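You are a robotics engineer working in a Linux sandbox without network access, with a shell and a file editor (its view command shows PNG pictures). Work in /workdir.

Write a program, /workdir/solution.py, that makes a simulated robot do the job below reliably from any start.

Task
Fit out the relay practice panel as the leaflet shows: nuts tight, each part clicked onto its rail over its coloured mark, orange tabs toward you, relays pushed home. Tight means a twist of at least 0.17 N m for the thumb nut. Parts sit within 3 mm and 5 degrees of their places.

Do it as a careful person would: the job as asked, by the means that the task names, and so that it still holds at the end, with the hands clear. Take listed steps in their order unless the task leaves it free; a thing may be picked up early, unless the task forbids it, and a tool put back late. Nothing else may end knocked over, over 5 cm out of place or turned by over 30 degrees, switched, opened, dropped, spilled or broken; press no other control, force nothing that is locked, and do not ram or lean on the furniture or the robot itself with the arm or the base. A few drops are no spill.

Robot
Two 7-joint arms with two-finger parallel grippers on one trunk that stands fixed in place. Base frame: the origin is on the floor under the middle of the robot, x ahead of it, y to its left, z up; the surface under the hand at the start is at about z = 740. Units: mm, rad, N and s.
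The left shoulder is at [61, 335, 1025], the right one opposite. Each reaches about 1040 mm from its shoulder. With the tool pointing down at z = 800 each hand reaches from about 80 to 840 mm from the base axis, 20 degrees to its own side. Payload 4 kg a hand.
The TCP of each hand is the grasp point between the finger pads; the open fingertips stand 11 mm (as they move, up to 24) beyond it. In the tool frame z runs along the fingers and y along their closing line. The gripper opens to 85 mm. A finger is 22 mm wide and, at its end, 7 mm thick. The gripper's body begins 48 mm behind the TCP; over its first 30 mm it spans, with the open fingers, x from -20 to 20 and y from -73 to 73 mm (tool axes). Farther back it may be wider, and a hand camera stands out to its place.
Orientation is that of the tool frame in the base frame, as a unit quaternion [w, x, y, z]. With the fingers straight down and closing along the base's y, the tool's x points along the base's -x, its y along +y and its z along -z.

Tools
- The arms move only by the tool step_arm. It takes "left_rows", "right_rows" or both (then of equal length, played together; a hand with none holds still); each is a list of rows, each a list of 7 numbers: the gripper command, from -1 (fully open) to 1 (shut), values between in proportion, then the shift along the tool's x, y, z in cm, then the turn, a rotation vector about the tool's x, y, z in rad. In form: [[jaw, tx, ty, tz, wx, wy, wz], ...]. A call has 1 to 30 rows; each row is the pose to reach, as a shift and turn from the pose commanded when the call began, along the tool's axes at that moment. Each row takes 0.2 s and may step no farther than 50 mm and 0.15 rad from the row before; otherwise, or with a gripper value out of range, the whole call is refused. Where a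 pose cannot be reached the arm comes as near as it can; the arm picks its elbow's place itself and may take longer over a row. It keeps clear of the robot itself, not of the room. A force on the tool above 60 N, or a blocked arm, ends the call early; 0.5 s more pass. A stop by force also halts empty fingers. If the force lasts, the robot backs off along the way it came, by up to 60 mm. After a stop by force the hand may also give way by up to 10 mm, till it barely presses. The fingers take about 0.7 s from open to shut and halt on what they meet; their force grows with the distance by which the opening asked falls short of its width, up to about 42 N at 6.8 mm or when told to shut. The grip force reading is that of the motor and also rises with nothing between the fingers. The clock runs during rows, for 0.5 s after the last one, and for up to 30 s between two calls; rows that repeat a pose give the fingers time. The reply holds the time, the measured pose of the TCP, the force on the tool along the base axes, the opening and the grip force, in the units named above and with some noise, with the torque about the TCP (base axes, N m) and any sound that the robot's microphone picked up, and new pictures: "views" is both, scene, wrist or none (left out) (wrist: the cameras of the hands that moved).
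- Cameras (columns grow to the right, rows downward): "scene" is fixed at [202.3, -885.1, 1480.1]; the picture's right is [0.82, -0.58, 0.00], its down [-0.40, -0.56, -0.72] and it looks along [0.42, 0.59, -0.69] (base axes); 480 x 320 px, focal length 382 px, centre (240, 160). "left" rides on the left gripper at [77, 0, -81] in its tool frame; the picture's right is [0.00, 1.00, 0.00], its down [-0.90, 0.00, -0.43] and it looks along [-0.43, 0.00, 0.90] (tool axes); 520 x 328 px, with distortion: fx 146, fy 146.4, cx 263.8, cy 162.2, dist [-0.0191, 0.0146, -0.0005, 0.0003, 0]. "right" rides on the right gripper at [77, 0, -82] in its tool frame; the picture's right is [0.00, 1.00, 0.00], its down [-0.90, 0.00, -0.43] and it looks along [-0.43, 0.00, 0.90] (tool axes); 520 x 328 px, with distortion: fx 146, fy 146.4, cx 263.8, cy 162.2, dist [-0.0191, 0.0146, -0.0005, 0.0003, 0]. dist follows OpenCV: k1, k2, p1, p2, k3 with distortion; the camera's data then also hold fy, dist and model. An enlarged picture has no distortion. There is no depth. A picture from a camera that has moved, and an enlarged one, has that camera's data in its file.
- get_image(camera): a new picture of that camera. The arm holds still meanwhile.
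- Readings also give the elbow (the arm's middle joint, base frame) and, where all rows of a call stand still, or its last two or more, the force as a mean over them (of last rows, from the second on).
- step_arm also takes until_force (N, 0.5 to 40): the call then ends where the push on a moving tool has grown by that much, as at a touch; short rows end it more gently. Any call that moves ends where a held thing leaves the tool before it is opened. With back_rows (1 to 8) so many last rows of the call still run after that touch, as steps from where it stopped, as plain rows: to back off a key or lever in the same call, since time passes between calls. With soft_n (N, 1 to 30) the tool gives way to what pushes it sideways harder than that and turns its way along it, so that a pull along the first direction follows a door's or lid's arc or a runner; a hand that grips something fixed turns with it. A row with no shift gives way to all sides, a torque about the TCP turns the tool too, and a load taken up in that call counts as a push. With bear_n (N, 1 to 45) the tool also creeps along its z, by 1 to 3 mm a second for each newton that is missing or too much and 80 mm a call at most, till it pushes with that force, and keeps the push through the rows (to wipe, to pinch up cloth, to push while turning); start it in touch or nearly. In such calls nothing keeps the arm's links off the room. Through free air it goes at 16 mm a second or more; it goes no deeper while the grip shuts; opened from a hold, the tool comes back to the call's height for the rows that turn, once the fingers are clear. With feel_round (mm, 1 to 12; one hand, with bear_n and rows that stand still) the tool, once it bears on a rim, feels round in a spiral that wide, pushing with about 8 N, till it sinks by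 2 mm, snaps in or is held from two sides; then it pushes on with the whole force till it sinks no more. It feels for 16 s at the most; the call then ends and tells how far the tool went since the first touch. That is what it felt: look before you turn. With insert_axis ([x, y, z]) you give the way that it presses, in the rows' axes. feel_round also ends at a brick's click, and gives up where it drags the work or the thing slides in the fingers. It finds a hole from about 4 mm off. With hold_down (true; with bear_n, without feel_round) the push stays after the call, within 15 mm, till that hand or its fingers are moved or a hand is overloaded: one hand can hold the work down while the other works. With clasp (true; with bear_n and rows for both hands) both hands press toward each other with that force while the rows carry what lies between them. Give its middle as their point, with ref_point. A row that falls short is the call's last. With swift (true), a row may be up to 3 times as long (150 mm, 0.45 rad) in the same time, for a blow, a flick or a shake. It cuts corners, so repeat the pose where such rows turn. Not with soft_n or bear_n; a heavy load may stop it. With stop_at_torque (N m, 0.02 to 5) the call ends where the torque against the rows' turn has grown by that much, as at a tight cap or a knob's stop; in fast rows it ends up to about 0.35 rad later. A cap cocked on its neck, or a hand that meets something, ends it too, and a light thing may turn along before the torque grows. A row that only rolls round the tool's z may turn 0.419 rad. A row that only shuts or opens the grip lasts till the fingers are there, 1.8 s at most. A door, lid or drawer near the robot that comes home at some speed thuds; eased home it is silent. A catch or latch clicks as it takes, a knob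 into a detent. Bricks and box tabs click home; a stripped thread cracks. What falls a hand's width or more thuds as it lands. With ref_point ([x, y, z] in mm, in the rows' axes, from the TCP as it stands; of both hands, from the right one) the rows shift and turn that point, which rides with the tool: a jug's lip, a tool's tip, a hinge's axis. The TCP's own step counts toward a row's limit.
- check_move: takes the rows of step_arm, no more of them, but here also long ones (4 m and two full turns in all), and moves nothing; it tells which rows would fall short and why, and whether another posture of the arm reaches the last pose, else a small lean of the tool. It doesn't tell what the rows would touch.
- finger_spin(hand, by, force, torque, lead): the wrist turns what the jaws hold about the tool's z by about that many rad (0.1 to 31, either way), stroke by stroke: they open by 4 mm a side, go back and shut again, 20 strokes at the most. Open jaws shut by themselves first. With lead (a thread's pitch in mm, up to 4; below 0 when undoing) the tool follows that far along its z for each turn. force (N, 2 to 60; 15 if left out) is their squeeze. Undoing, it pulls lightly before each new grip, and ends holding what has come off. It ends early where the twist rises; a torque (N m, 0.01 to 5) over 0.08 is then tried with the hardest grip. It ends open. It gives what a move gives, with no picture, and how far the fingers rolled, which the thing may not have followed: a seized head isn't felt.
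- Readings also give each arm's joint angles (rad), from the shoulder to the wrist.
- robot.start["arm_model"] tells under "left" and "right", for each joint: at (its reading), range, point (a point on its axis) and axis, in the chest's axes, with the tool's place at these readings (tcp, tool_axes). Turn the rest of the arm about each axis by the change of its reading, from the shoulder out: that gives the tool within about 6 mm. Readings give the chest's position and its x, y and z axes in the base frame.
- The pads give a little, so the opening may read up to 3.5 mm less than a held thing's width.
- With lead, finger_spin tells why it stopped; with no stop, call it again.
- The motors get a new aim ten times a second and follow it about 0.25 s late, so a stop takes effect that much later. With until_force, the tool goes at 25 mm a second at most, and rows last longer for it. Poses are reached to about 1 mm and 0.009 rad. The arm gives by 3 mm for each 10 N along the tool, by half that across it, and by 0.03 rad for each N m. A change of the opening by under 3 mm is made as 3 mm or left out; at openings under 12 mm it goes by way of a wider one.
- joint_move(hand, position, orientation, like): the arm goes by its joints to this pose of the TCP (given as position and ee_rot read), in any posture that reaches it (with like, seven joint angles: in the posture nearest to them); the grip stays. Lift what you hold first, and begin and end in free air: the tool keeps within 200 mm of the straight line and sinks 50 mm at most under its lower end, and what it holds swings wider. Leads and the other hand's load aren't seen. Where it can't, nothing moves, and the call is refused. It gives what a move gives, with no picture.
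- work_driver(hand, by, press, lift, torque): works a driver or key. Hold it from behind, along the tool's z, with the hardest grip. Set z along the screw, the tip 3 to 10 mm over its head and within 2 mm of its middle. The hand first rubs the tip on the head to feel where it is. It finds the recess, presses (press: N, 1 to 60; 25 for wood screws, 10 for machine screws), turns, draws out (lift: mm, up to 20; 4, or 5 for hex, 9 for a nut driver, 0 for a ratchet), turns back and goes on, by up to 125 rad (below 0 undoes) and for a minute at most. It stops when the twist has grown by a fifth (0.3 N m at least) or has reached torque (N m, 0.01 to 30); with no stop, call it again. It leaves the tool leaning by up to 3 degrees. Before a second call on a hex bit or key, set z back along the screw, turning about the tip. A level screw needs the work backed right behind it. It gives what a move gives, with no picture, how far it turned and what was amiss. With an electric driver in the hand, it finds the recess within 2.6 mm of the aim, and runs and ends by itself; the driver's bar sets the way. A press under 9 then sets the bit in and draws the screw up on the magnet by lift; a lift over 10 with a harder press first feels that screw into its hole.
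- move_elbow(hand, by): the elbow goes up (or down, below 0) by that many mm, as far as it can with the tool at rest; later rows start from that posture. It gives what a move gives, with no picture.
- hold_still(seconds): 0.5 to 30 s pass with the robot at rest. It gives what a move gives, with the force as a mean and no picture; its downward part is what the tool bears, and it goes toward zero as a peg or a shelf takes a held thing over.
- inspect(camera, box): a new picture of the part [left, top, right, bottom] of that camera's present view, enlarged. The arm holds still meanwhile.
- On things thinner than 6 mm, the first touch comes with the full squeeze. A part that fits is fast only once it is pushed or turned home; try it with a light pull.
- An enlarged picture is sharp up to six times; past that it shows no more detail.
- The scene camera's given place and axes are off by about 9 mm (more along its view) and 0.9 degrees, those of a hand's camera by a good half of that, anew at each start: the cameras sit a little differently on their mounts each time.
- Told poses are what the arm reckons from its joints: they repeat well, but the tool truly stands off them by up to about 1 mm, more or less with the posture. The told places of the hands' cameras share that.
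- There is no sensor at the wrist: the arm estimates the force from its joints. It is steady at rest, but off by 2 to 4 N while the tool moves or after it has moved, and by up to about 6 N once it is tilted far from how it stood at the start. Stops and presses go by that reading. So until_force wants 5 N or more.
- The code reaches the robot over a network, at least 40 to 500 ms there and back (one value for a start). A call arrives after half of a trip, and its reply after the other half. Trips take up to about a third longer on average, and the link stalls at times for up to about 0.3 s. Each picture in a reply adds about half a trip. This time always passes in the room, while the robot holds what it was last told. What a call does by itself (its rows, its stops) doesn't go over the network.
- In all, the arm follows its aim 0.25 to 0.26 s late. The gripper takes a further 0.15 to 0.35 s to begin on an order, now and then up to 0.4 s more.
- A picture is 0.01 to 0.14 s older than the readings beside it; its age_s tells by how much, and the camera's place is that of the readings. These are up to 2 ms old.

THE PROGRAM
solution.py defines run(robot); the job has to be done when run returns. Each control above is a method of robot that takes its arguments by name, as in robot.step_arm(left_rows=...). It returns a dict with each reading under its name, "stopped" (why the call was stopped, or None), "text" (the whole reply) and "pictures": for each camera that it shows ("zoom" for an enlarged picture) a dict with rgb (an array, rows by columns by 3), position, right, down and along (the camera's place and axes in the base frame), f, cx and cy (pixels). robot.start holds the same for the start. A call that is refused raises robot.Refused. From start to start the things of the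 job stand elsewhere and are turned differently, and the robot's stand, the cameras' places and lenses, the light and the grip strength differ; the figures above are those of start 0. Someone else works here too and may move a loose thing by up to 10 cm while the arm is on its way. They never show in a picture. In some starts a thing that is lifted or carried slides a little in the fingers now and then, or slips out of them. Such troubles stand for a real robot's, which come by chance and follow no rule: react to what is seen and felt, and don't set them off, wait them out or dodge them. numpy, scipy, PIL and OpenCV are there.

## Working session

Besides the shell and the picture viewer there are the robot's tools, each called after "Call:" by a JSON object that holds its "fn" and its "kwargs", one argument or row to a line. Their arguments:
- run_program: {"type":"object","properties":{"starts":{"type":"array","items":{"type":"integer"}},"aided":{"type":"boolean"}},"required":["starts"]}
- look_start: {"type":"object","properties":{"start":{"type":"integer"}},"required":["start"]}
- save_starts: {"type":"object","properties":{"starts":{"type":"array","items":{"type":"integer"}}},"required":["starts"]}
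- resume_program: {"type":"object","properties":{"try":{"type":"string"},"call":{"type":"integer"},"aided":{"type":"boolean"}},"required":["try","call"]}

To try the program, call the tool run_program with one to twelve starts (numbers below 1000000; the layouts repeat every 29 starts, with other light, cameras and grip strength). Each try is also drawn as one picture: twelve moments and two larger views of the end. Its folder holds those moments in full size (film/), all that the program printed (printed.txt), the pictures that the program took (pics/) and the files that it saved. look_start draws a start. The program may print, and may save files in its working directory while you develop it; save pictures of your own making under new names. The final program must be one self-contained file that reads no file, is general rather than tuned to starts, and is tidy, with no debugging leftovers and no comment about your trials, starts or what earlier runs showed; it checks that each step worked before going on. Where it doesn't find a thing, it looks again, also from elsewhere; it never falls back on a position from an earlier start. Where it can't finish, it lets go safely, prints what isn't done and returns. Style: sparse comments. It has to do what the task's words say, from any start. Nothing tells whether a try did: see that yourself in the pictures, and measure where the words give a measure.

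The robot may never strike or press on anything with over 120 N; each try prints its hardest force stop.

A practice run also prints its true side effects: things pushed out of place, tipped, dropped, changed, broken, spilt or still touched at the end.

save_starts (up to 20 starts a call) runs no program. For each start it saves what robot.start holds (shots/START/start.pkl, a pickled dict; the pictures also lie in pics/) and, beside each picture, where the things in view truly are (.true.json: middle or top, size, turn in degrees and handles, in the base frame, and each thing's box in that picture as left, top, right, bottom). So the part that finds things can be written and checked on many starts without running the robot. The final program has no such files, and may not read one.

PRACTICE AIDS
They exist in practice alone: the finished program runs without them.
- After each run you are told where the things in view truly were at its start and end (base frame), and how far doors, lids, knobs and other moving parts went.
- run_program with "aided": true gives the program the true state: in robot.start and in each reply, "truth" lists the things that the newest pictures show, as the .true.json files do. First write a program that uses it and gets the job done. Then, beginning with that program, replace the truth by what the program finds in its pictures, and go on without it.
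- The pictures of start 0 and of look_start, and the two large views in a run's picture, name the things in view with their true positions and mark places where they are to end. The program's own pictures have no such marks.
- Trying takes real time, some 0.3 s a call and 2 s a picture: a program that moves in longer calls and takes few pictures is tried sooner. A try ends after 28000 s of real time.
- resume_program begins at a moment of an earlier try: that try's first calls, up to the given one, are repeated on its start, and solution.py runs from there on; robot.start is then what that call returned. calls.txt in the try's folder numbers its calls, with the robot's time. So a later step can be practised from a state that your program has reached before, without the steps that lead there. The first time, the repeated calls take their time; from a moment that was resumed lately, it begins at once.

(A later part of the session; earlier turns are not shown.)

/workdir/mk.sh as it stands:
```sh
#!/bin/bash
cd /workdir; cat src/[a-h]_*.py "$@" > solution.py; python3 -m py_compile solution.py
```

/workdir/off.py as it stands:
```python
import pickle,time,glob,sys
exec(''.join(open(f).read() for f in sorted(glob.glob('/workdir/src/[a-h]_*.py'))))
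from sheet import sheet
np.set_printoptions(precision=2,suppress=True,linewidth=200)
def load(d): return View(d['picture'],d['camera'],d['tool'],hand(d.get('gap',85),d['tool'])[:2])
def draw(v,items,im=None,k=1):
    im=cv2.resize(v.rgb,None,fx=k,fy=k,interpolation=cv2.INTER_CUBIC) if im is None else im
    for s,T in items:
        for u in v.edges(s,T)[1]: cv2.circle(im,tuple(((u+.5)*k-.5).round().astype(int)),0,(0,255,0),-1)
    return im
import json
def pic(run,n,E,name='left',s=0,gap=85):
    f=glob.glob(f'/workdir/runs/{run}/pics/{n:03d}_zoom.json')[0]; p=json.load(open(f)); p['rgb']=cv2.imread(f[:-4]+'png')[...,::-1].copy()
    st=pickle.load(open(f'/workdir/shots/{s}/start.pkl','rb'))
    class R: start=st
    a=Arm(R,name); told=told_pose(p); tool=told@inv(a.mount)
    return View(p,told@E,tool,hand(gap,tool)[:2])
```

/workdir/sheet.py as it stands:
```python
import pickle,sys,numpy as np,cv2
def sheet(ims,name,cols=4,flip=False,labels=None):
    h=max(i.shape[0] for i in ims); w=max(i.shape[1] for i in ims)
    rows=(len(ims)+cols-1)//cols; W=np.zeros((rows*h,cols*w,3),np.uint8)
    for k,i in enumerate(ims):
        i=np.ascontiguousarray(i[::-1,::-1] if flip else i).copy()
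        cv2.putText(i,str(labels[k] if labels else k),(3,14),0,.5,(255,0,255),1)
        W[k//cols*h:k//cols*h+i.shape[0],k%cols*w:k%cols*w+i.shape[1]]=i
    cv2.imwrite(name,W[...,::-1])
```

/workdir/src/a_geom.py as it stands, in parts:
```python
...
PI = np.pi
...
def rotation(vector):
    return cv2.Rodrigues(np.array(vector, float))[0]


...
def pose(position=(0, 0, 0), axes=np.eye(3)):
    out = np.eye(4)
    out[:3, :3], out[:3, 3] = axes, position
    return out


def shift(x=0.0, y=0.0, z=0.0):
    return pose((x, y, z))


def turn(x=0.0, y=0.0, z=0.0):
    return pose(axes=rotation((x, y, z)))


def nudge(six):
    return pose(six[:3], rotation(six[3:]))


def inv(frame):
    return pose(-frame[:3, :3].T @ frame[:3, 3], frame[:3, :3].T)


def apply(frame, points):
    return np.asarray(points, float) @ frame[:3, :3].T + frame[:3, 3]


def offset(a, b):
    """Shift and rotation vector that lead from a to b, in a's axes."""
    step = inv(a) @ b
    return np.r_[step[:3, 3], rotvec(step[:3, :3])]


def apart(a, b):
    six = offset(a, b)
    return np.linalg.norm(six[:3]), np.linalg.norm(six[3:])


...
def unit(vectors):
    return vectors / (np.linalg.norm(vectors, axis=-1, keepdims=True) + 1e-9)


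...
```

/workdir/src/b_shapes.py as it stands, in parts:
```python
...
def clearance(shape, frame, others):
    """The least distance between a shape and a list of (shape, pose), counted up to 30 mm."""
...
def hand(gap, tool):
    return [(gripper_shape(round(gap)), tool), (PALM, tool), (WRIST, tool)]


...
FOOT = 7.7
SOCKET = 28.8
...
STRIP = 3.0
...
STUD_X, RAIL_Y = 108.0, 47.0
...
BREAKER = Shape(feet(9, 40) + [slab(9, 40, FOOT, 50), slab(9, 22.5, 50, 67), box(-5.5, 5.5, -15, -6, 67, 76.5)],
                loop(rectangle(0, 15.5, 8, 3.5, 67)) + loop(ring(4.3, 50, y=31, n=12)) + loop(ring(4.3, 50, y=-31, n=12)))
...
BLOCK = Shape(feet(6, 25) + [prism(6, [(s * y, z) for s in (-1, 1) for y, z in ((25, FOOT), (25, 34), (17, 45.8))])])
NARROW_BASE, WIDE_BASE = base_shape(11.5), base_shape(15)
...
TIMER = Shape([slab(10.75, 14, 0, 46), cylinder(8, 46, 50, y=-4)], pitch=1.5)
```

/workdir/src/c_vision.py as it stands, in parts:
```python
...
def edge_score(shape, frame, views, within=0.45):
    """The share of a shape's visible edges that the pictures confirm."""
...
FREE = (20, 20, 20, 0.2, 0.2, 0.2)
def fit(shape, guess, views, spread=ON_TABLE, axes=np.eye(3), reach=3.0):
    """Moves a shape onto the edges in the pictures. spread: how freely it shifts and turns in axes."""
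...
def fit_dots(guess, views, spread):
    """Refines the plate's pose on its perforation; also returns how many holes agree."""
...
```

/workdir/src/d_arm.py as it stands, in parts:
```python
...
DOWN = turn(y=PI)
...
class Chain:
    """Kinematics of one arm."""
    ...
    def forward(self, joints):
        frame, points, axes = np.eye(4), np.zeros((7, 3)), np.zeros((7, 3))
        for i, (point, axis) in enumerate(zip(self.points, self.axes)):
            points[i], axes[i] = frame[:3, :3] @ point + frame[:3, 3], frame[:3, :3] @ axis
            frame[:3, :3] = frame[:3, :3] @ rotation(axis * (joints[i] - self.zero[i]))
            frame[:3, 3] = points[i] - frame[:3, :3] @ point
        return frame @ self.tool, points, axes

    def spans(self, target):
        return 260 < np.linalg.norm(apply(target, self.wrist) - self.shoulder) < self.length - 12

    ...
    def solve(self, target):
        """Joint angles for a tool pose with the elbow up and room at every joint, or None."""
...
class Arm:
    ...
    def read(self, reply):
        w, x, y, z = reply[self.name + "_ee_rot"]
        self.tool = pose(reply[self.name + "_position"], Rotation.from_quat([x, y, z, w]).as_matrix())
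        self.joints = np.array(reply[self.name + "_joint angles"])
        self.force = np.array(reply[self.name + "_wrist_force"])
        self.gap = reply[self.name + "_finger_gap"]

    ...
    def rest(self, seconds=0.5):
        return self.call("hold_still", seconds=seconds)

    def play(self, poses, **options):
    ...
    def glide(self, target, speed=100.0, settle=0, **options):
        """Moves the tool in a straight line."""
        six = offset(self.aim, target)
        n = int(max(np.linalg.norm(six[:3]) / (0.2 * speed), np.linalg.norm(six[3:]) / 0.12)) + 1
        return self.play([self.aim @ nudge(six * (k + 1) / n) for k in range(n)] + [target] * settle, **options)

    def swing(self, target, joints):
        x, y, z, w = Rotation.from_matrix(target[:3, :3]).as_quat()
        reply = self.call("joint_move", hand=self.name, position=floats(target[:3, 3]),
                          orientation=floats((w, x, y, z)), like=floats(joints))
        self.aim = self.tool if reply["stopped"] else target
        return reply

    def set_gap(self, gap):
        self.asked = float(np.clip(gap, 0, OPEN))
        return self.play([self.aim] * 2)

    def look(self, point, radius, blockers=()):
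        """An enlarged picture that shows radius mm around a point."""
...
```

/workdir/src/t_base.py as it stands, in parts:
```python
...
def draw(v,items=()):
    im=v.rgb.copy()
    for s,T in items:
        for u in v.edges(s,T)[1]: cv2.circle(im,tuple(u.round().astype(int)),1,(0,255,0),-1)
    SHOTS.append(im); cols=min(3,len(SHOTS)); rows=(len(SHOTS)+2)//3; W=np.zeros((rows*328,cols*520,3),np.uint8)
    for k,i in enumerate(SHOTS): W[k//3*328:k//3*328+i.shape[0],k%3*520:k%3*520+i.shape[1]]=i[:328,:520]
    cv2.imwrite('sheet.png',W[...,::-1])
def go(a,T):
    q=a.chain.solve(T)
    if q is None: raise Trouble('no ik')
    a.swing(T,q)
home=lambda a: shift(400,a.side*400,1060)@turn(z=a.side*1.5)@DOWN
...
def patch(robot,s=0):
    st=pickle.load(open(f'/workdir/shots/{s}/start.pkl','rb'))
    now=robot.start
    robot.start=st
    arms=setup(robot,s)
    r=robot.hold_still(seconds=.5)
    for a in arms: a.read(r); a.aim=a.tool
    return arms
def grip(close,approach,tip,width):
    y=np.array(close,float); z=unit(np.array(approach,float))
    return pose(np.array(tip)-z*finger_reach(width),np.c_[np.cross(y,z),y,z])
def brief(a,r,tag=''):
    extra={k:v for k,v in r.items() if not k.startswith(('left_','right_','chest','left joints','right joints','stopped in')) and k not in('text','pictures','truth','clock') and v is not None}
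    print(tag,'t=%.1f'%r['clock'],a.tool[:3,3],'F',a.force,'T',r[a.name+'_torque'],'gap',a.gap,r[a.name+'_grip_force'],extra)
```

View /workdir/v/a.png

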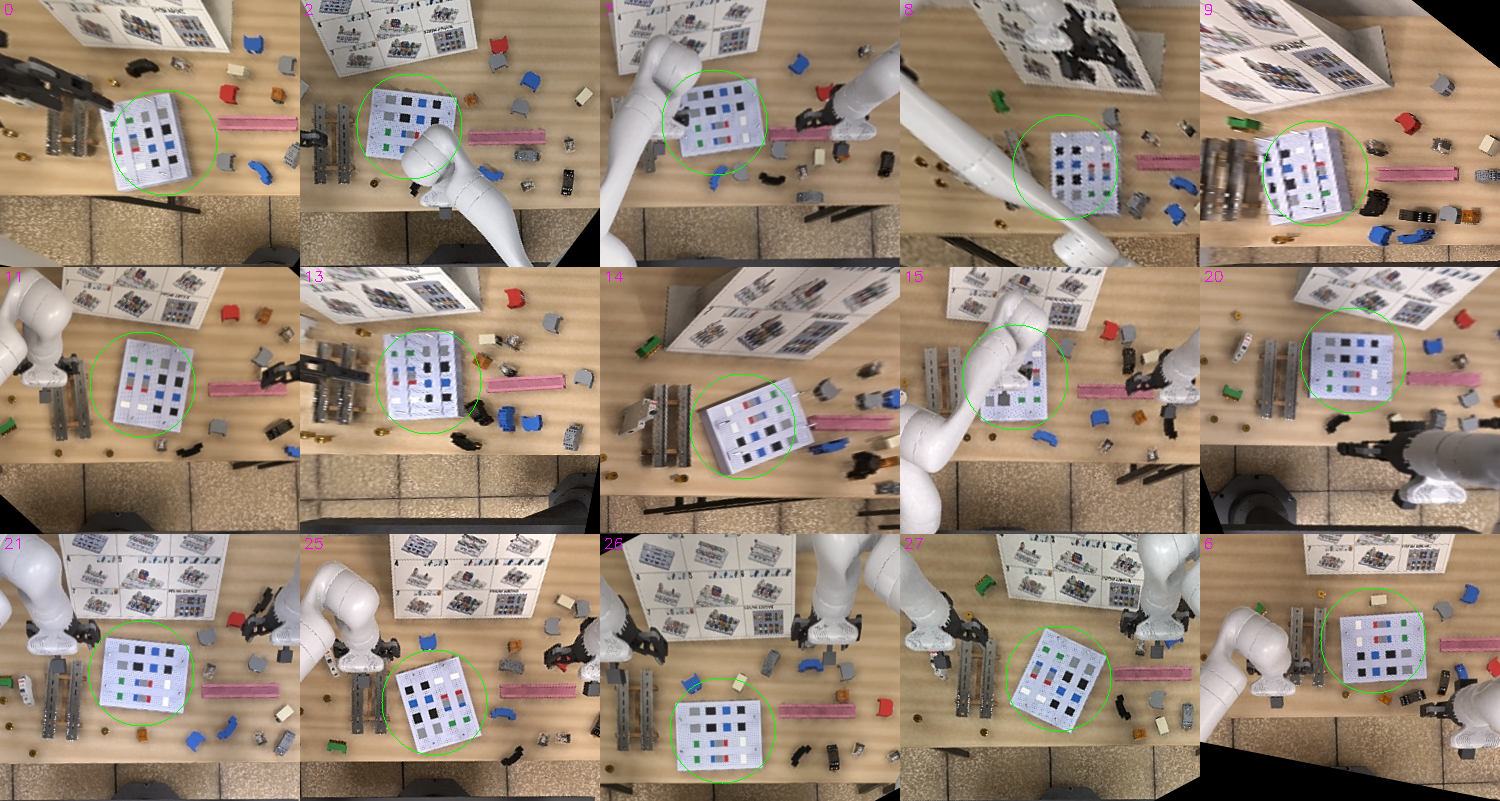

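```bash
cd /workdir && cat >> src/t_base.py <<'EOF'
DEG=np.array([1,1,1,57.3,57.3,57.3])
def replate(a,P):
    v=a.look(P[:3,3]*.5+.5*(a.tool[:3,3]*(1,1,0)+(0,0,760)),100,[(a.load,a.tool@a.in_hand)] if a.load else []); P2,k=fit_dots(P,[v],FREE); print('   plate',offset(P,P2)*DEG,k); return P2
def xpick(a,S,T,G,w):
    a.asked=w+24
    go(a,shift(z=80)@T@G); a.set_gap(w+24)
    vs=[a.look(apply(T,S.middle),S.radius+8)]
    T,sc=fit(S,T,vs); print('found',T[:3,3],sc); 
    r=a.glide(T@G,60); r=a.set_gap(0); brief(a,r,'shut')
    a.load=S; a.in_hand=inv(a.tool)@T
    a.glide(shift(z=110)@a.aim,settle=2); xheld(a)
def xheld(a):
    S=a.load
    v=a.look(apply(a.tool@a.in_hand,S.middle),S.radius); H=v.tool@a.in_hand
    H2,sc=fit(S,H,[v],FREE); print('held',offset(H,H2)*DEG,'%.2f %.2f'%(sc,edge_score(S,H,[v]))); draw(v,[(S,H)])
def xplace(a,P,goal,push=30):
    T=P@goal@inv(a.in_hand); go(a,shift(z=100)@T); a.glide(shift(z=25)@T,settle=2)
    P=replate(a,P); T=P@goal@inv(a.in_hand); a.glide(shift(z=12)@T,30,settle=2); xheld(a)
    r=a.glide(shift(z=-3)@T,8,until_force=6); brief(a,r,'touch %.1f'%(a.tool[2,3]-T[2,3]))
    for k in range(16):
        r=a.glide(shift(z=-1.5)@a.aim,8,settle=2); print('   z %.1f %.1f'%(a.aim[2,3]-T[2,3],a.tool[2,3]-T[2,3]),a.force,[l for l in r['text'].split('\n') if not l.startswith(('left','right','chest','clock'))])
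        if a.force[2]>push: break
    xheld(a)
    a.glide(shift(z=1)@a.tool,20); r=a.glide(shift(z=2)@a.aim,8,settle=2); brief(a,r,'pull')
    a.set_gap(a.gap+12); a.load=None; a.glide(shift(z=100)@a.aim)
    return P
EOF
cat > src/t_e4.py <<'EOF'
def run(robot):
    L,R=patch(robot)
    parts=pickle.load(open('/workdir/runs/parts0.pkl','rb'))
    seat=STRIP+7.5-FOOT
    xpick(L,BREAKER,parts['b'][0],grip((1,0,0),(0,0,-1),(0,0,40),18),18)
    xplace(L,L.plate,shift(-70,RAIL_Y,seat))
    go(L,home(L))
    xpick(R,WIDE_BASE,parts['wb'][0],grip((-1,0,0),(0,0,-1),(0,0,11),30),30)
    xplace(R,R.plate,shift(68,-RAIL_Y,seat))
EOF
./mk.sh src/t_base.py src/t_e4.py
```

```text
(no output)
```

Call:
{"fn": "resume_program", "kwargs": {
  "try": "011_start0",
  "call": 60
}}

```text
start 0: the program ran to its end; ended at 392 s after 65 calls; force stops 0; side effects: none; picture: runs/013_start0/film.png
truly, at the start (base frame, mm): perforated plate middle [524.0, -74.0, 760.0], turned 12.0 degrees; mounting rail middle [597.0, 98.0, 760.0], turned -2.0 degrees; mounting rail middle [600.0, 167.0, 760.0], turned -2.0 degrees; thumb nut middle [516.0, 390.0, 749.0], turned 127.0 degrees; thumb nut middle [548.0, 307.0, 749.0], turned 28.0 degrees; thumb nut middle [699.0, 19.0, 749.0], turned -180.0 degrees; thumb nut middle [479.0, 271.0, 749.0], turned 16.0 degrees; wide black relay base middle [746.0, -584.0, 754.0], turned -25.0 degrees; narrow black relay base middle [743.0, -59.0, 751.0], turned -164.0 degrees; grey relay base middle [493.0, -503.0, 754.0], turned 59.0 degrees; blue relay base middle [443.0, -403.0, 751.0], turned 127.0 degrees; circuit breaker middle [664.0, 266.0, 778.0], turned -80.0 degrees; earth bar middle [691.0, 349.0, 748.0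], turned -58.0 degrees; grey terminal block middle [471.0, -297.0, 746.0], turned 85.0 degrees; blue terminal block middle [823.0, -378.0, 746.0], turned -180.0 degrees; red terminal block middle [673.0, -307.0, 746.0], turned 82.0 degrees
truly, at the end (base frame, mm): perforated plate middle [524.0, -73.0, 760.0], turned 12.0 degrees; mounting rail middle [535.0, -120.0, 767.0], turned 12.0 degrees; mounting rail middle [515.0, -27.0, 767.0], turned 12.0 degrees; thumb nut middle [516.0, 390.0, 749.0], turned 127.0 degrees; thumb nut middle [548.0, 307.0, 749.0], turned 28.0 degrees; thumb nut middle [699.0, 19.0, 749.0], turned -180.0 degrees; thumb nut middle [409.0, -49.0, 773.0], turned 15.0 degrees; wide black relay base middle [746.0, -584.0, 754.0], turned -25.0 degrees; narrow black relay base middle [743.0, -59.0, 751.0], turned -164.0 degrees; grey relay base middle [601.0, -108.0, 777.0], turned 12.0 degrees; blue relay base middle [443.0, -403.0, 751.0], turned 127.0 degrees; circuit breaker middle [446.0, -42.0, 801.0], turned 12.0 degrees; earth bar middle [691.0, 349.0, 748.0], turned -58.0 degrees; grey terminal block middle [471.0, -297.0, 746.0], turned 85.0 degrees; blue terminal block middle [823.0, -378.0, 746.0], turned -180.0 degrees; red terminal block middle [673.0, -307.0, 746.0], turned 82.0 degrees
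found [663.28 265.86 740.  ] 0.5198514205996488
shut t=276.8 [662.8 266.  804.7] F [ 0.  -1.   0.4] T [0.42, 0.1, -0.13] gap 17.5 41.8 {}
held [ 0.18 -1.06 -0.42 -0.26 -0.32  0.6 ] 0.57 0.35
   plate [-0.01  0.07  0.16 -0.03 -0.01 -0.02] 374
held [ 0.09 -1.1   0.13 -1.11 -0.52  0.01] 0.58 0.28
touch 0.8 t=294.5 [446.  -42.5 828.7] F [-0.2 -0.9  0.1] T [0.1, -0.1, -0.17] gap 17.5 41.3 {'stopped': "stopped in row 9 (left hand): the force on the tool changed by as much as was asked; the commanded pose now lies on the row's line, as far along as the tool got"}
   z -0.7 0.7 [-0.2 -0.6  2.6] []
   z -2.2 0.7 [-0.8 -0.1  6.1] []
   z -3.7 0.7 [-0.4 -0.2  7.5] []
   z -5.2 0.6 [-0.6  0.2  9.2] []
   z -6.7 0.6 [-1.3  1.  12.5] []
   z -8.2 0.6 [-1.6  1.4 14.4] []
   z -9.7 0.4 [-2.3  2.2 17.7] []
   z -11.2 0.4 [-2.7  2.6 19.8] []
   z -12.7 -0.5 [-3.1  3.1 22.2] ['heard: snap']
   z -14.2 -0.5 [-3.5  3.1 23.7] []
   z -15.7 -0.5 [-4.3  4.  27. ] []
   z -17.2 -0.5 [-4.4  5.2 28.9] []
   z -18.7 -0.5 [-5.   5.7 32. ] []
held [ 0.05 -1.06 -0.07 -0.92 -0.18  0.46] 0.57 0.29
pull t=316.3 [446.1 -42.8 828.4] F [-0.1 -1.3 -5.6] T [0.24, -0.12, -0.2] gap 17.5 41.9 {}
found [ 490.81 -502.28  740.  ] 0.49349630336690226
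shut t=347.7 [ 490.3 -501.6  774.8] F [ 0.4 -0.7 -0.6] T [0.08, 0.12, -0.03] gap 29.5 41.7 {}
held [ 0.46  1.84 -1.95  1.15 -0.39 -0.22] 0.59 0.47
   plate [-0.29  0.28  0.12  0.07  0.   -0.07] 245
held [ 0.66  1.43 -2.61  2.78 -0.83 -0.37] 0.46 0.38
touch 1.5 t=363.8 [ 600.6 -104.4  799.2] F [-0.8 -1.5  0.8] T [0.2, -0.12, 0.03] gap 29.5 41.8 {'stopped': "stopped in row 10 (right hand): the force on the tool changed by as much as was asked; the commanded pose now lies on the row's line, as far along as the tool got"}
   z 0.0 1.4 [-0.9 -1.6  2.6] []
   z -1.5 1.4 [-1.9 -1.8  6. ] []
   z -3.0 1.3 [-2.5 -2.1  7.8] []
   z -4.5 1.3 [-3.3 -2.9 10.7] []
   z -6.0 1.2 [-4.2 -3.2 12.4] []
   z -7.5 1.2 [-5.2 -3.8 15.4] []
   z -9.0 1.1 [-4.7 -3.  16.7] []
   z -10.5 0.1 [-3.9 -4.  17.8] ['heard: snap']
   z -12.0 0.1 [-4.6 -4.1 19.5] []
   z -13.5 0.1 [-5.6 -4.8 22.9] []
   z -15.0 0.1 [-6.6 -5.4 24.4] []
   z -16.5 0.1 [-7.5 -6.  27.3] []
   z -18.0 0.1 [-8.1 -6.  29.2] []
   z -19.5 0.1 [-9.3 -6.8 32.3] []
held [ 0.94 -0.56  0.51 -0.15 -1.45 -1.22] 0.44 0.42
pull t=387.4 [ 600.1 -104.2  798.7] F [ 0.7 -1.2 -4.9] T [0.13, 0.03, 0.02] gap 29.5 42.0 {}
```

View /workdir/runs/013_start0/sheet.png

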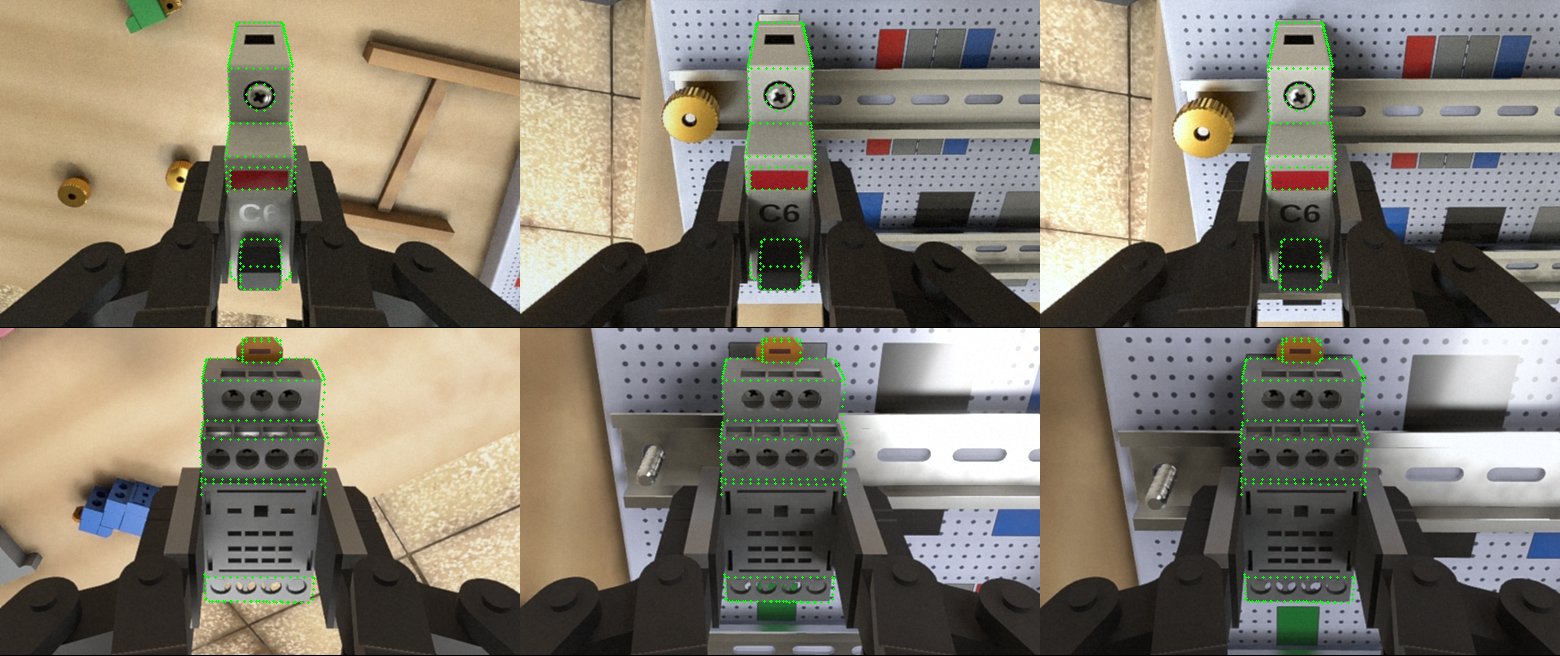

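```bash
cd /workdir
cat > src/t_e5.py <<'EOF'
def xover(A,B,GB,w):
    S=A.load; GA=inv(A.in_hand)
    up=-unit(GA[:3,2]+GB[:3,2]); ab=unit(GA[:3,2]-GB[:3,2])*B.side
    Rm=np.array([np.cross(ab,up),ab,up])
    H=pose((470,0,930),Rm)@shift(*-S.middle)
    B.asked=w+20
    print('ik',A.chain.solve(H@GA),B.chain.solve(H@GB),'clear',min(clearance(s,f,hand(A.gap,H@GA)) for s,f in hand(w+20,H@GB)))
    go(A,H@GA); go(B,H@GB@shift(z=-60)); B.set_gap(w+20); A.rest()
    H=A.tool@A.in_hand
    va=A.look(apply(H,S.middle),S.radius+5,hand(B.gap,B.tool)); vb=B.look(apply(H,S.middle),S.radius+5,hand(A.gap,A.tool))
    for vs in ([va],[vb],[va,vb]):
        H2,sc=fit(S,H,vs,FREE); print('over',offset(H,H2)*DEG,'%.2f'%sc)
    draw(va,[(S,H2)]); draw(vb,[(S,H2)]+hand(A.gap,A.tool))
    r=B.glide(H2@GB,40,settle=1); brief(B,r,'in'); print(offset(B.aim,B.tool))
    r=B.set_gap(0); brief(B,r,'shut'); A.read(r); brief(A,r,'giver')
    B.load=S; B.in_hand=inv(B.tool)@H2; A.load=None
    r=A.set_gap(A.gap+16); A.glide(A.aim@shift(z=-70)); go(A,home(A)); B.rest(); xheld(B)
def run(robot):
    L,R=patch(robot)
    parts=pickle.load(open('/workdir/runs/parts0.pkl','rb'))
    seat=STRIP+7.5-FOOT
    T=parts['r1'][0]; u=np.sign(T[2,0])
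    G=[g for g in (grip((0,f,0),(-u,0,0),(-u*4,0,4),28) for f in (1,-1)) if R.chain.solve(T@g) is not None]; G.sort(key=lambda g:g[2,0])
    xpick(R,TIMER,T,G[0],28)
    xover(R,L,grip((0,u,0),(0,0,-1),(0,0,20),28),28)
    xplace(L,L.plate,shift(68,-RAIL_Y-1,seat+SOCKET))
    go(L,home(L))
    T=parts['block'][0]; u=np.sign(T[2,0])
    G=[g for g in (grip((0,f,0),(-u,0,0),(-u*4,0,7.5),50) for f in (1,-1)) if R.chain.solve(T@g) is not None]; G.sort(key=lambda g:g[2,0])
    xpick(R,BLOCK,T,G[0],50)
    xover(R,L,grip((0,u,0),(0,0,-1),(-u*5,0,22),50),50)
    xplace(L,L.plate,shift(-6.5,RAIL_Y,seat))
EOF
./mk.sh src/t_base.py src/t_e5.py; tail -1 runs/013_start0/calls.txt
```

```text
125 391.9 s step_arm
```

Call:
{"fn": "resume_program", "kwargs": {
  "try": "013_start0",
  "call": 125
}}

```text
start 0: the program crashed; ended at 455 s after 21 calls; force stops 0; side effects: kit timer is still touched; picture: runs/014_start0/film.png
truly, at the start (base frame, mm): perforated plate middle [524.0, -74.0, 760.0], turned 12.0 degrees; mounting rail middle [597.0, 98.0, 760.0], turned -2.0 degrees; mounting rail middle [600.0, 167.0, 760.0], turned -2.0 degrees; thumb nut middle [516.0, 390.0, 749.0], turned 127.0 degrees; thumb nut middle [548.0, 307.0, 749.0], turned 28.0 degrees; thumb nut middle [699.0, 19.0, 749.0], turned -180.0 degrees; thumb nut middle [479.0, 271.0, 749.0], turned 16.0 degrees; wide black relay base middle [746.0, -584.0, 754.0], turned -25.0 degrees; narrow black relay base middle [743.0, -59.0, 751.0], turned -164.0 degrees; grey relay base middle [493.0, -503.0, 754.0], turned 59.0 degrees; blue relay base middle [443.0, -403.0, 751.0], turned 127.0 degrees; circuit breaker middle [664.0, 266.0, 778.0], turned -80.0 degrees; earth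 bar middle [691.0, 349.0, 748.0], turned -58.0 degrees; grey terminal block middle [471.0, -297.0, 746.0], turned 85.0 degrees; blue terminal block middle [823.0, -378.0, 746.0], turned -180.0 degrees; red terminal block middle [673.0, -307.0, 746.0], turned 82.0 degrees
truly, at the end (base frame, mm): perforated plate middle [524.0, -73.0, 760.0], turned 12.0 degrees; mounting rail middle [535.0, -120.0, 767.0], turned 12.0 degrees; mounting rail middle [515.0, -27.0, 767.0], turned 12.0 degrees; thumb nut middle [699.0, 19.0, 749.0], turned -180.0 degrees; thumb nut middle [409.0, -49.0, 773.0], turned 15.0 degrees; wide black relay base middle [746.0, -584.0, 754.0], turned -25.0 degrees; narrow black relay base middle [743.0, -59.0, 751.0], turned -164.0 degrees; grey relay base middle [601.0, -108.0, 777.0], turned 12.0 degrees; blue relay base middle [443.0, -403.0, 751.0], turned 127.0 degrees; circuit breaker middle [446.0, -42.0, 801.0], turned 12.0 degrees; grey terminal block middle [471.0, -297.0, 746.0], turned 85.0 degrees; blue terminal block middle [823.0, -378.0, 746.0], turned -180.0 degrees; red terminal block middle [673.0, -307.0, 746.0], turned 82.0 degrees; grey terminal block middle [761.0, -477.0, 746.0], turned 83.0 degrees; amber relay middle [665.0, -452.0, 751.0], turned -180.0 degrees; small clear relay middle [755.0, -169.0, 751.0], turned 83.0 degrees
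found [ 740.41 -313.35  750.75] 0.635917116292559
shut t=409.8 [ 739.6 -317.8  770.9] F [-0.4 -0.9  0.3] T [0.13, -0.11, 0.07] gap 28.1 41.8 {}
held [-4.28  0.71  3.24  1.52  2.31  0.73] 0.68 0.58
ik [-0.15  0.59 -0.5   1.89 -0.83  0.68 -1.17] [-0.11  0.57 -0.5   1.86 -0.82  0.69 -1.23] clear 6.821959409826995
over [-3.12 -0.31  2.31  0.32  1.79 -0.17] 0.77
over [ 2.06 -0.49 -3.24  0.68  0.34  0.29] 0.65
over [ 1.51 -0.6  -1.6   0.26 -0.49 -0.16] 0.59
in t=439.1 [468.7  11.5 943.2] F [2.1 0.8 0. ] T [0.16, 0.25, -0.43] gap 48.0 0.0 {}
[ 0.38 -0.73  0.01  0.   -0.   -0.  ]
shut t=440.8 [469.1  11.8 943.4] F [2.6 0.4 0.1] T [0.37, 0.21, -0.38] gap 28.1 41.8 {}
giver t=440.8 [469.9 -29.  930.1] F [ 0.2 -1.7 -1.9] T [0.15, 0.24, -0.02] gap 28.1 42.2 {}
held [-0.04 -0.54 -0.5  -0.55  1.51  0.18] 0.51 0.31
Traceback (most recent call last):
  File "solution.py", line 745, in run
    xplace(L,L.plate,shift(68,-RAIL_Y-1,seat+SOCKET))
    ~~~~~~^^^^^^^^^^^^^^^^^^^^^^^^^^^^^^^^^^^^^^^^^^^
  File "solution.py", line 710, in xplace
    T=P@goal@inv(a.in_hand); go(a,shift(z=100)@T); a.glide(shift(z=25)@T,settle=2)
                             ~~^^^^^^^^^^^^^^^^^^
  File "solution.py", line 672, in go
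    if q is None: raise Trouble('no ik')
                  ^^^^^^^^^^^^^^^^^^^^^^
<run_path>.Trouble: no ik
```

View /workdir/runs/014_start0/sheet.png

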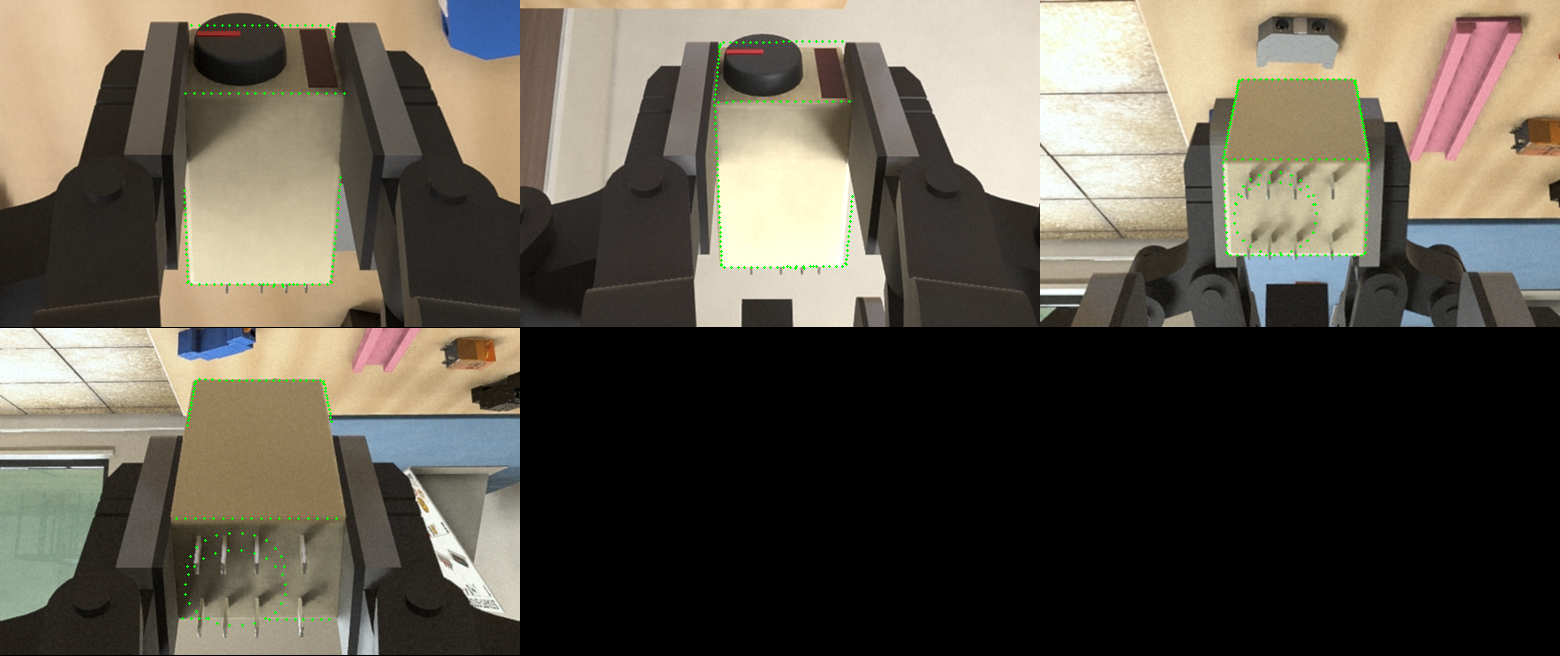

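```bash
cd /workdir && python3 - <<'EOF'
p='src/t_e5.py'; s=open(p).read()
s=s.replace("T=parts['r1'][0]; u","""seen={}
    for a,xy in ((R,(600,-560)),(R,(650,-300)),(L,(550,450))):
        go(a,shift(*xy,900)@turn(z=a.side*1.5)@DOWN)
        for t in robot.get_image(camera=a.name)['truth']: seen[t['name'],tuple(t['centre'])]=t
    for t in seen.values():
        if not any(k in t['name'] for k in ('nut','rail ','base','block')): print(t)
    go(L,home(L))
    T=parts['r1'][0]@shift(z=46)@turn(x=PI); u""")
s=s.replace("xover(R,L,grip((0,u,0),(0,0,-1),(0,0,20),28),28)","xover(R,L,grip((0,1,0),(0,0,-1),(0,0,20),28),28)")
s=s.replace("xover(R,L,grip((0,u,0),(0,0,-1),(-u*5,0,22),50),50)","xover(R,L,grip((0,1,0),(0,0,-1),(5,0,22),50),50)")
open(p,'w').write(s)
EOF
./mk.sh src/t_base.py src/t_e5.py; python3 - <<'EOF'
exec(open('/workdir/off.py').read())
st=pickle.load(open('shots/0/start.pkl','rb'))
for n in ('left','right'):
    c=Chain(st,n); print(c.low,c.high,c.length,c.wrist,c.shoulder)
    for z in (830,880,930):
        for y in (12,192): print(n,z,y,c.solve(shift(600,-105,z)@turn(z=np.radians(y))@DOWN))
EOF
```

```text
[-3.05 -2.2  -3.05  0.03 -3.05 -2.04 -3.05] [3.05 2.2  3.05 2.53 3.05 2.04 3.05] 735.1927473377142 [  -0.13    0.17 -309.5 ] [  61.07  335.32 1024.7 ]
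left 830 12 [ 0.56  1.19 -0.5   0.59  0.47  1.42  2.1 ]
left 830 192 [ 0.56  1.19 -0.5   0.59  0.47  1.42 -1.04]
left 880 12 [ 0.58  1.16 -0.5   0.49  0.46  1.54  2.13]
left 880 192 [ 0.58  1.16 -0.5   0.49  0.46  1.54 -1.01]
left 930 12 None
left 930 192 None
[-3.05 -2.2  -3.05  0.03 -3.05 -2.04 -3.05] [3.05 2.2  3.05 2.53 3.05 2.04 3.05] 735.2757297424369 [  -0.03   -0.18 -309.5 ] [  57.03 -334.28 1024.7 ]
right 830 12 [ 0.15  0.91 -0.5   1.25  0.44  1.08  2.66]
right 830 192 [ 0.15  0.91 -0.5   1.25  0.44  1.08 -0.48]
right 880 12 [ 0.15  0.85 -0.5   1.2   0.4   1.19  2.7 ]
right 880 192 [ 0.15  0.85 -0.5   1.2   0.4   1.19 -0.44]
right 930 12 [ 0.16  0.8  -0.5   1.12  0.36  1.3   2.73]
right 930 192 [ 0.16  0.8  -0.5   1.12  0.36  1.3  -0.42]
```

```bash
cd /workdir && python3 - <<'EOF'
p='src/t_base.py'; s=open(p).read()
s=s.replace("go(a,shift(z=100)@T)","go(a,eased(a,shift(z=100)@T))").replace("a.glide(shift(z=100)@a.aim)","a.glide(shift(z=30)@a.aim); a.glide(eased(a,shift(z=70)@a.aim))").replace("a.glide(shift(z=110)@a.aim,settle=2)","a.glide(eased(a,shift(z=110)@a.aim),settle=2)")
s+='''
def eased(a,T):
    ax=unit(np.cross(T[:3,3]-a.chain.shoulder,(0,0,1)))
    for k in np.arange(0,1,.03):
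        U=pose(T[:3,3],rotation(ax*k)@T[:3,:3])
        if a.chain.spans(U): return U
'''
open(p,'w').write(s)
EOF
./mk.sh src/t_base.py src/t_e5.py
```

```text
(no output)
```

Call:
{"fn": "resume_program", "kwargs": {
  "try": "013_start0",
  "call": 125,
  "aided": true
}}

```text
start 0: the program crashed; ended at 471 s after 29 calls; force stops 0; side effects: kit timer is still touched; picture: runs/015_start0/film.png
truly, at the start (base frame, mm): perforated plate middle [524.0, -74.0, 760.0], turned 12.0 degrees; mounting rail middle [597.0, 98.0, 760.0], turned -2.0 degrees; mounting rail middle [600.0, 167.0, 760.0], turned -2.0 degrees; thumb nut middle [516.0, 390.0, 749.0], turned 127.0 degrees; thumb nut middle [548.0, 307.0, 749.0], turned 28.0 degrees; thumb nut middle [699.0, 19.0, 749.0], turned -180.0 degrees; thumb nut middle [479.0, 271.0, 749.0], turned 16.0 degrees; wide black relay base middle [746.0, -584.0, 754.0], turned -25.0 degrees; narrow black relay base middle [743.0, -59.0, 751.0], turned -164.0 degrees; grey relay base middle [493.0, -503.0, 754.0], turned 59.0 degrees; blue relay base middle [443.0, -403.0, 751.0], turned 127.0 degrees; circuit breaker middle [664.0, 266.0, 778.0], turned -80.0 degrees; earth bar middle [691.0, 349.0, 748.0], turned -58.0 degrees; grey terminal block middle [471.0, -297.0, 746.0], turned 85.0 degrees; blue terminal block middle [823.0, -378.0, 746.0], turned -180.0 degrees; red terminal block middle [673.0, -307.0, 746.0], turned 82.0 degrees
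truly, at the end (base frame, mm): perforated plate middle [524.0, -73.0, 760.0], turned 12.0 degrees; mounting rail middle [535.0, -120.0, 767.0], turned 12.0 degrees; mounting rail middle [515.0, -27.0, 767.0], turned 12.0 degrees; thumb nut middle [516.0, 390.0, 749.0], turned 127.0 degrees; thumb nut middle [548.0, 307.0, 749.0], turned 28.0 degrees; thumb nut middle [699.0, 19.0, 749.0], turned -180.0 degrees; thumb nut middle [409.0, -49.0, 773.0], turned 15.0 degrees; wide black relay base middle [746.0, -584.0, 754.0], turned -25.0 degrees; narrow black relay base middle [743.0, -59.0, 751.0], turned -164.0 degrees; grey relay base middle [601.0, -108.0, 777.0], turned 12.0 degrees; blue relay base middle [443.0, -403.0, 751.0], turned 127.0 degrees; circuit breaker middle [446.0, -42.0, 801.0], turned 12.0 degrees; earth bar middle [691.0, 349.0, 748.0], turned -58.0 degrees; grey terminal block middle [471.0, -297.0, 746.0], turned 85.0 degrees; blue terminal block middle [823.0, -378.0, 746.0], turned -180.0 degrees; red terminal block middle [673.0, -307.0, 746.0], turned 82.0 degrees
': 12.0, 'tilt': 0, 'foot_top_z': [763.0, 840.0]}
{'name': 'earth bar', 'centre': [691.0, 349.0, 748.0], 'size': [16.0, 56.0, 38.0], 'yaw': -58.0, 'tilt': 90, 'foot_top_z': [740.0, 756.0]}
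found [ 732.32 -359.24  750.75] 0.7258772598641144
shut t=430.0 [ 732.8 -355.5  770.7] F [-1.  -1.   0.5] T [0.12, -0.11, 0.0] gap 28.1 41.8 {}
held [-0.53 -0.16  0.98  0.48 -1.    0.21] 0.74 0.47
ik [-0.15  0.6  -0.5   1.89 -0.84  0.68 -1.16] [-0.12  0.57 -0.5   1.86 -0.82  0.69 -1.22] clear 7.390720519560887
over [-3.37 -0.34  2.66  0.35  1.76 -0.1 ] 0.80
over [ 1.78 -0.89 -2.96  0.59  0.71  0.28] 0.68
over [ 1.23 -0.95 -1.22  0.11 -0.57  0.1 ] 0.61
in t=453.7 [468.8  11.8 942.7] F [ 3.2 -0.6  1.9] T [0.23, 0.44, -0.54] gap 48.0 0.1 {}
[-0.01 -0.38  0.6   0.    0.    0.  ]
shut t=455.5 [469.   12.  942.7] F [ 3.7 -0.8  2.3] T [0.31, 0.43, -0.55] gap 28.1 41.7 {}
giver t=455.5 [469.7 -28.9 929.3] F [ 0.  -1.2 -0.6] T [0.06, 0.24, 0.01] gap 28.1 42.2 {}
held [ 0.48 -0.39 -1.42 -0.46  1.85 -0.15] 0.61 0.45
Traceback (most recent call last):
  File "solution.py", line 599, in call
    reply = getattr(self.robot, control)(**arguments)
Refused: it found no way there; nothing moved

The above exception was the direct cause of the following exception:

Traceback (most recent call last):
  File "solution.py", line 758, in run
    xplace(L,L.plate,shift(68,-RAIL_Y-1,seat+SOCKET))
    ~~~~~~^^^^^^^^^^^^^^^^^^^^^^^^^^^^^^^^^^^^^^^^^^^
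  File "solution.py", line 710, in xplace
    T=P@goal@inv(a.in_hand); go(a,eased(a,shift(z=100)@T)); a.glide(shift(z=25)@T,settle=2)
                             ~~^^^^^^^^^^^^^^^^^^^^^^^^^^^
  File "solution.py", line 673, in go
    a.swing(T,q)
    ~~~~~~~^^^^^
  File "solution.py", line 631, in swing
    reply = self.call("joint_move", hand=self.name, position=floats(target[:3, 3]),
  File "solution.py", line 601, in call
    raise Trouble(f"{control} was refused: {refusal}") from refusal
<run_path>.Trouble: joint_move was refused: it found no way there; nothing moved
```

```bash
cd /workdir && grep name runs/015_start0/printed.txt | grep -v 'File\|hand=' | cut -c1-170; python3 - <<'EOF'
p='src/t_base.py'; s=open(p).read()
s=s.replace("    a.swing(T,q)\n","""    q0=a.joints; A=a.aim
    e0=offset(a.chain.forward(q0)[0],A)*(0,0,0,1,1,1); e1=offset(a.chain.forward(q)[0],T)*(0,0,0,1,1,1)
    def at(k): return pose(A[:3,3]*(1-k)+T[:3,3]*k,(a.chain.forward(q0*(1-k)+q*k)[0]@nudge(e0*(1-k)+e1*k))[:3,:3])
    fine=[at(k) for k in np.linspace(0,1,21)]
    n=int(20*max(max(d/45,r/.135) for d,r in map(apart,fine,fine[1:])))+1
    r=a.play([eased(a,at((k+1)/n)) for k in range(n)]); print('   go',n,'%.1f'%r['clock'],a.joints-q,np.array(apart(a.tool,T)))
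""")
open(p,'w').write(s)
p='src/t_e5.py'; s=open(p).read()
i=s.index("seen={}"); j=s.index("T=parts['r1']")
s=s[:i]+s[j:]
open(p,'w').write(s)
EOF
./mk.sh src/t_base.py src/t_e5.py
```

```text
{'name': 'perforated plate', 'centre': [524.0, -73.0, 760.0], 'size': [250.0, 200.0, 40.0], 'yaw': 12.0, 'tilt': 0, 'foot_top_z': [740.0, 780.0]}
{'name': 'mounting rail', 'centre': [535.0, -120.0, 767.0], 'size': [236.0, 35.0, 8.0], 'yaw': 12.0, 'tilt': 0, 'foot_top_z': [763.0, 770.0]}
{'name': 'mounting rail', 'centre': [515.0, -27.0, 767.0], 'size': [236.0, 35.0, 8.0], 'yaw': 12.0, 'tilt': 0, 'foot_top_z': [763.0, 770.0]}
{'name': 'circuit breaker', 'centre': [446.0, -42.0, 801.0], 'size': [18.0, 80.0, 77.0], 'yaw': 12.0, 'tilt': 0, 'foot_top_z': [763.0, 840.0]}
{'name': 'earth bar', 'centre': [691.0, 349.0, 748.0], 'size': [16.0, 56.0, 38.0], 'yaw': -58.0, 'tilt': 90, 'foot_top_z': [740.0, 756.0]}
```

Call:
{"fn": "resume_program", "kwargs": {
  "try": "013_start0",
  "call": 125
}}

```text
start 0: the program ran to its end; ended at 566 s after 97 calls; force stops 0; side effects: none; picture: runs/016_start0/film.png
truly, at the start (base frame, mm): perforated plate middle [524.0, -74.0, 760.0], turned 12.0 degrees; mounting rail middle [597.0, 98.0, 760.0], turned -2.0 degrees; mounting rail middle [600.0, 167.0, 760.0], turned -2.0 degrees; thumb nut middle [516.0, 390.0, 749.0], turned 127.0 degrees; thumb nut middle [548.0, 307.0, 749.0], turned 28.0 degrees; thumb nut middle [699.0, 19.0, 749.0], turned -180.0 degrees; thumb nut middle [479.0, 271.0, 749.0], turned 16.0 degrees; wide black relay base middle [746.0, -584.0, 754.0], turned -25.0 degrees; narrow black relay base middle [743.0, -59.0, 751.0], turned -164.0 degrees; grey relay base middle [493.0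, -503.0, 754.0], turned 59.0 degrees; blue relay base middle [443.0, -403.0, 751.0], turned 127.0 degrees; circuit breaker middle [664.0, 266.0, 778.0], turned -80.0 degrees; earth bar middle [691.0, 349.0, 748.0], turned -58.0 degrees; grey terminal block middle [471.0, -297.0, 746.0], turned 85.0 degrees; blue terminal block middle [823.0, -378.0, 746.0], turned -180.0 degrees; red terminal block middle [673.0, -307.0, 746.0], turned 82.0 degrees
truly, at the end (base frame, mm): perforated plate middle [523.0, -72.0, 760.0], turned 12.0 degrees; mounting rail middle [534.0, -118.0, 767.0], turned 12.0 degrees; mounting rail middle [514.0, -26.0, 767.0], turned 12.0 degrees; thumb nut middle [516.0, 390.0, 749.0], turned 127.0 degrees; thumb nut middle [548.0, 307.0, 749.0], turned 28.0 degrees; thumb nut middle [699.0, 19.0, 749.0], turned -180.0 degrees; thumb nut middle [408.0, -48.0, 773.0], turned 15.0 degrees; wide black relay base middle [746.0, -584.0, 754.0], turned -25.0 degrees; narrow black relay base middle [743.0, -59.0, 751.0], turned -164.0 degrees; grey relay base middle [600.0, -107.0, 777.0], turned 12.0 degrees; blue relay base middle [443.0, -403.0, 751.0], turned 127.0 degrees; circuit breaker middle [445.0, -41.0, 801.0], turned 12.0 degrees; earth bar middle [691.0, 349.0, 748.0], turned -58.0 degrees; grey terminal block middle [507.0, -28.0, 786.0], turned -168.0 degrees; blue terminal block middle [823.0, -378.0, 746.0], turned -180.0 degrees; red terminal block middle [673.0, -307.0, 746.0], turned 82.0 degrees
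  z -16.4 -0.2 [-3.1  3.2 18.8] ['heard: snap']
   z -17.9 -0.2 [-3.5  4.6 20.6] []
   z -19.4 -0.2 [-4.6  4.3 23. ] []
held [-0.29 -0.04  0.01 -0.    1.33 -0.18] 0.71 0.53
pull t=478.0 [ 600.8 -105.9  835.4] F [ 2.6 -1.6 -2.2] T [0.03, 0.03, -0.18] gap 28.1 41.2 {}
   go 13 486.9 [-0.01  0.    0.    0.01 -0.01 -0.01  0.01] [2.62 0.01]
   go 27 493.2 [-0.08  0.03 -0.12 -0.    0.09  0.03 -0.09] [0.91 0.  ]
found [ 469.36 -320.06  746.  ] 0.7384538312647471
shut t=499.3 [ 469.1 -312.1  763.1] F [ 0.2 -0.4 -0.5] T [-0.02, -0.02, -0.01] gap 49.9 41.2 {}
held [0.11 0.97 0.65 0.52 0.18 0.25] 0.78 0.28
ik [-0.14  0.59 -0.5   1.89 -0.84  0.68 -1.17] [-0.13  0.58 -0.5   1.87 -0.83  0.69  1.94] clear 7.597833430644762
   go 8 504.7 [-0.33  0.25 -0.61 -0.01  0.83 -0.19 -0.73] [1.25 0.01]
   go 8 507.1 [-0.16  0.06 -0.24 -0.    0.16 -0.08 -0.13] [1.57 0.  ]
over [0.11 0.86 1.07 0.8  0.   0.14] 0.75
over [-0.37  1.62  0.12  0.79  0.2   0.31] 0.76
over [-0.57  1.31  0.56  0.37  0.2   0.13] 0.64
in t=513.3 [467.9  18.  941. ] F [3.  0.3 1.8] T [0.34, 0.34, -0.52] gap 70.8 0.1 {}
[-1.24  0.88  0.45  0.    0.   -0.  ]
shut t=515.6 [468.4  18.4 940.4] F [2.6 0.4 2.1] T [0.39, 0.22, -0.49] gap 49.9 41.1 {}
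giver t=515.6 [468.6 -23.  932.1] F [-2.5 -1.5 -1.2] T [0.23, -0.14, -0.17] gap 49.9 41.0 {}
   go 27 525.0 [-0.47  0.74 -1.44 -0.02  0.74  0.44 -0.91] [0.64 0.  ]
held [ 0.29  0.43 -0.84  0.21  0.13  0.17] 0.87 0.55
   go 13 530.3 [ 0.01 -0.01  0.02  0.01 -0.01 -0.01  0.01] [0.78 0.  ]
   plate [ 0.3   0.33  0.1  -0.04  0.04 -0.15] 289
held [ 0.29  0.35 -0.75  0.1   0.02  0.24] 0.62 0.46
touch 1.5 t=538.0 [515.  -27.2 807.2] F [1.  0.9 0.8] T [-0.05, 0.2, -0.1] gap 49.9 41.3 {'stopped': "stopped in row 10 (left hand): the force on the tool changed by as much as was asked; the commanded pose now lies on the row's line, as far along as the tool got"}
   z -0.0 1.5 [ 2.8 -0.3  2.5] []
   z -1.5 1.5 [1.3 1.2 6.3] []
   z -3.0 1.5 [0.8 1.6 8. ] []
   z -4.5 1.4 [ 0.9  0.6 10.6] []
   z -6.0 1.4 [ 1.   1.5 12.2] []
   z -7.5 1.4 [ 0.5  2.1 15.4] []
   z -9.0 1.3 [-0.4  3.1 17.1] []
   z -10.5 1.2 [-1.4  4.1 20.4] []
   z -12.0 1.2 [-1.8  4.5 22.1] []
   z -13.5 1.1 [-2.7  5.3 25.2] []
   z -15.0 1.1 [-3.1  5.8 26.8] []
   z -16.5 0.4 [-4.   5.9 28.1] ['heard: snap']
   z -18.0 0.5 [-4.   6.1 29.8] []
   z -19.5 0.5 [-4.9  6.9 33. ] []
held [ 0.11  0.57 -0.62  0.44  0.37  0.28] 0.58 0.45
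pull t=561.5 [513.9 -26.8 805.8] F [ 3.3 -2.2  0. ] T [0.02, -0.07, -0.01] gap 49.9 42.0 {}
```

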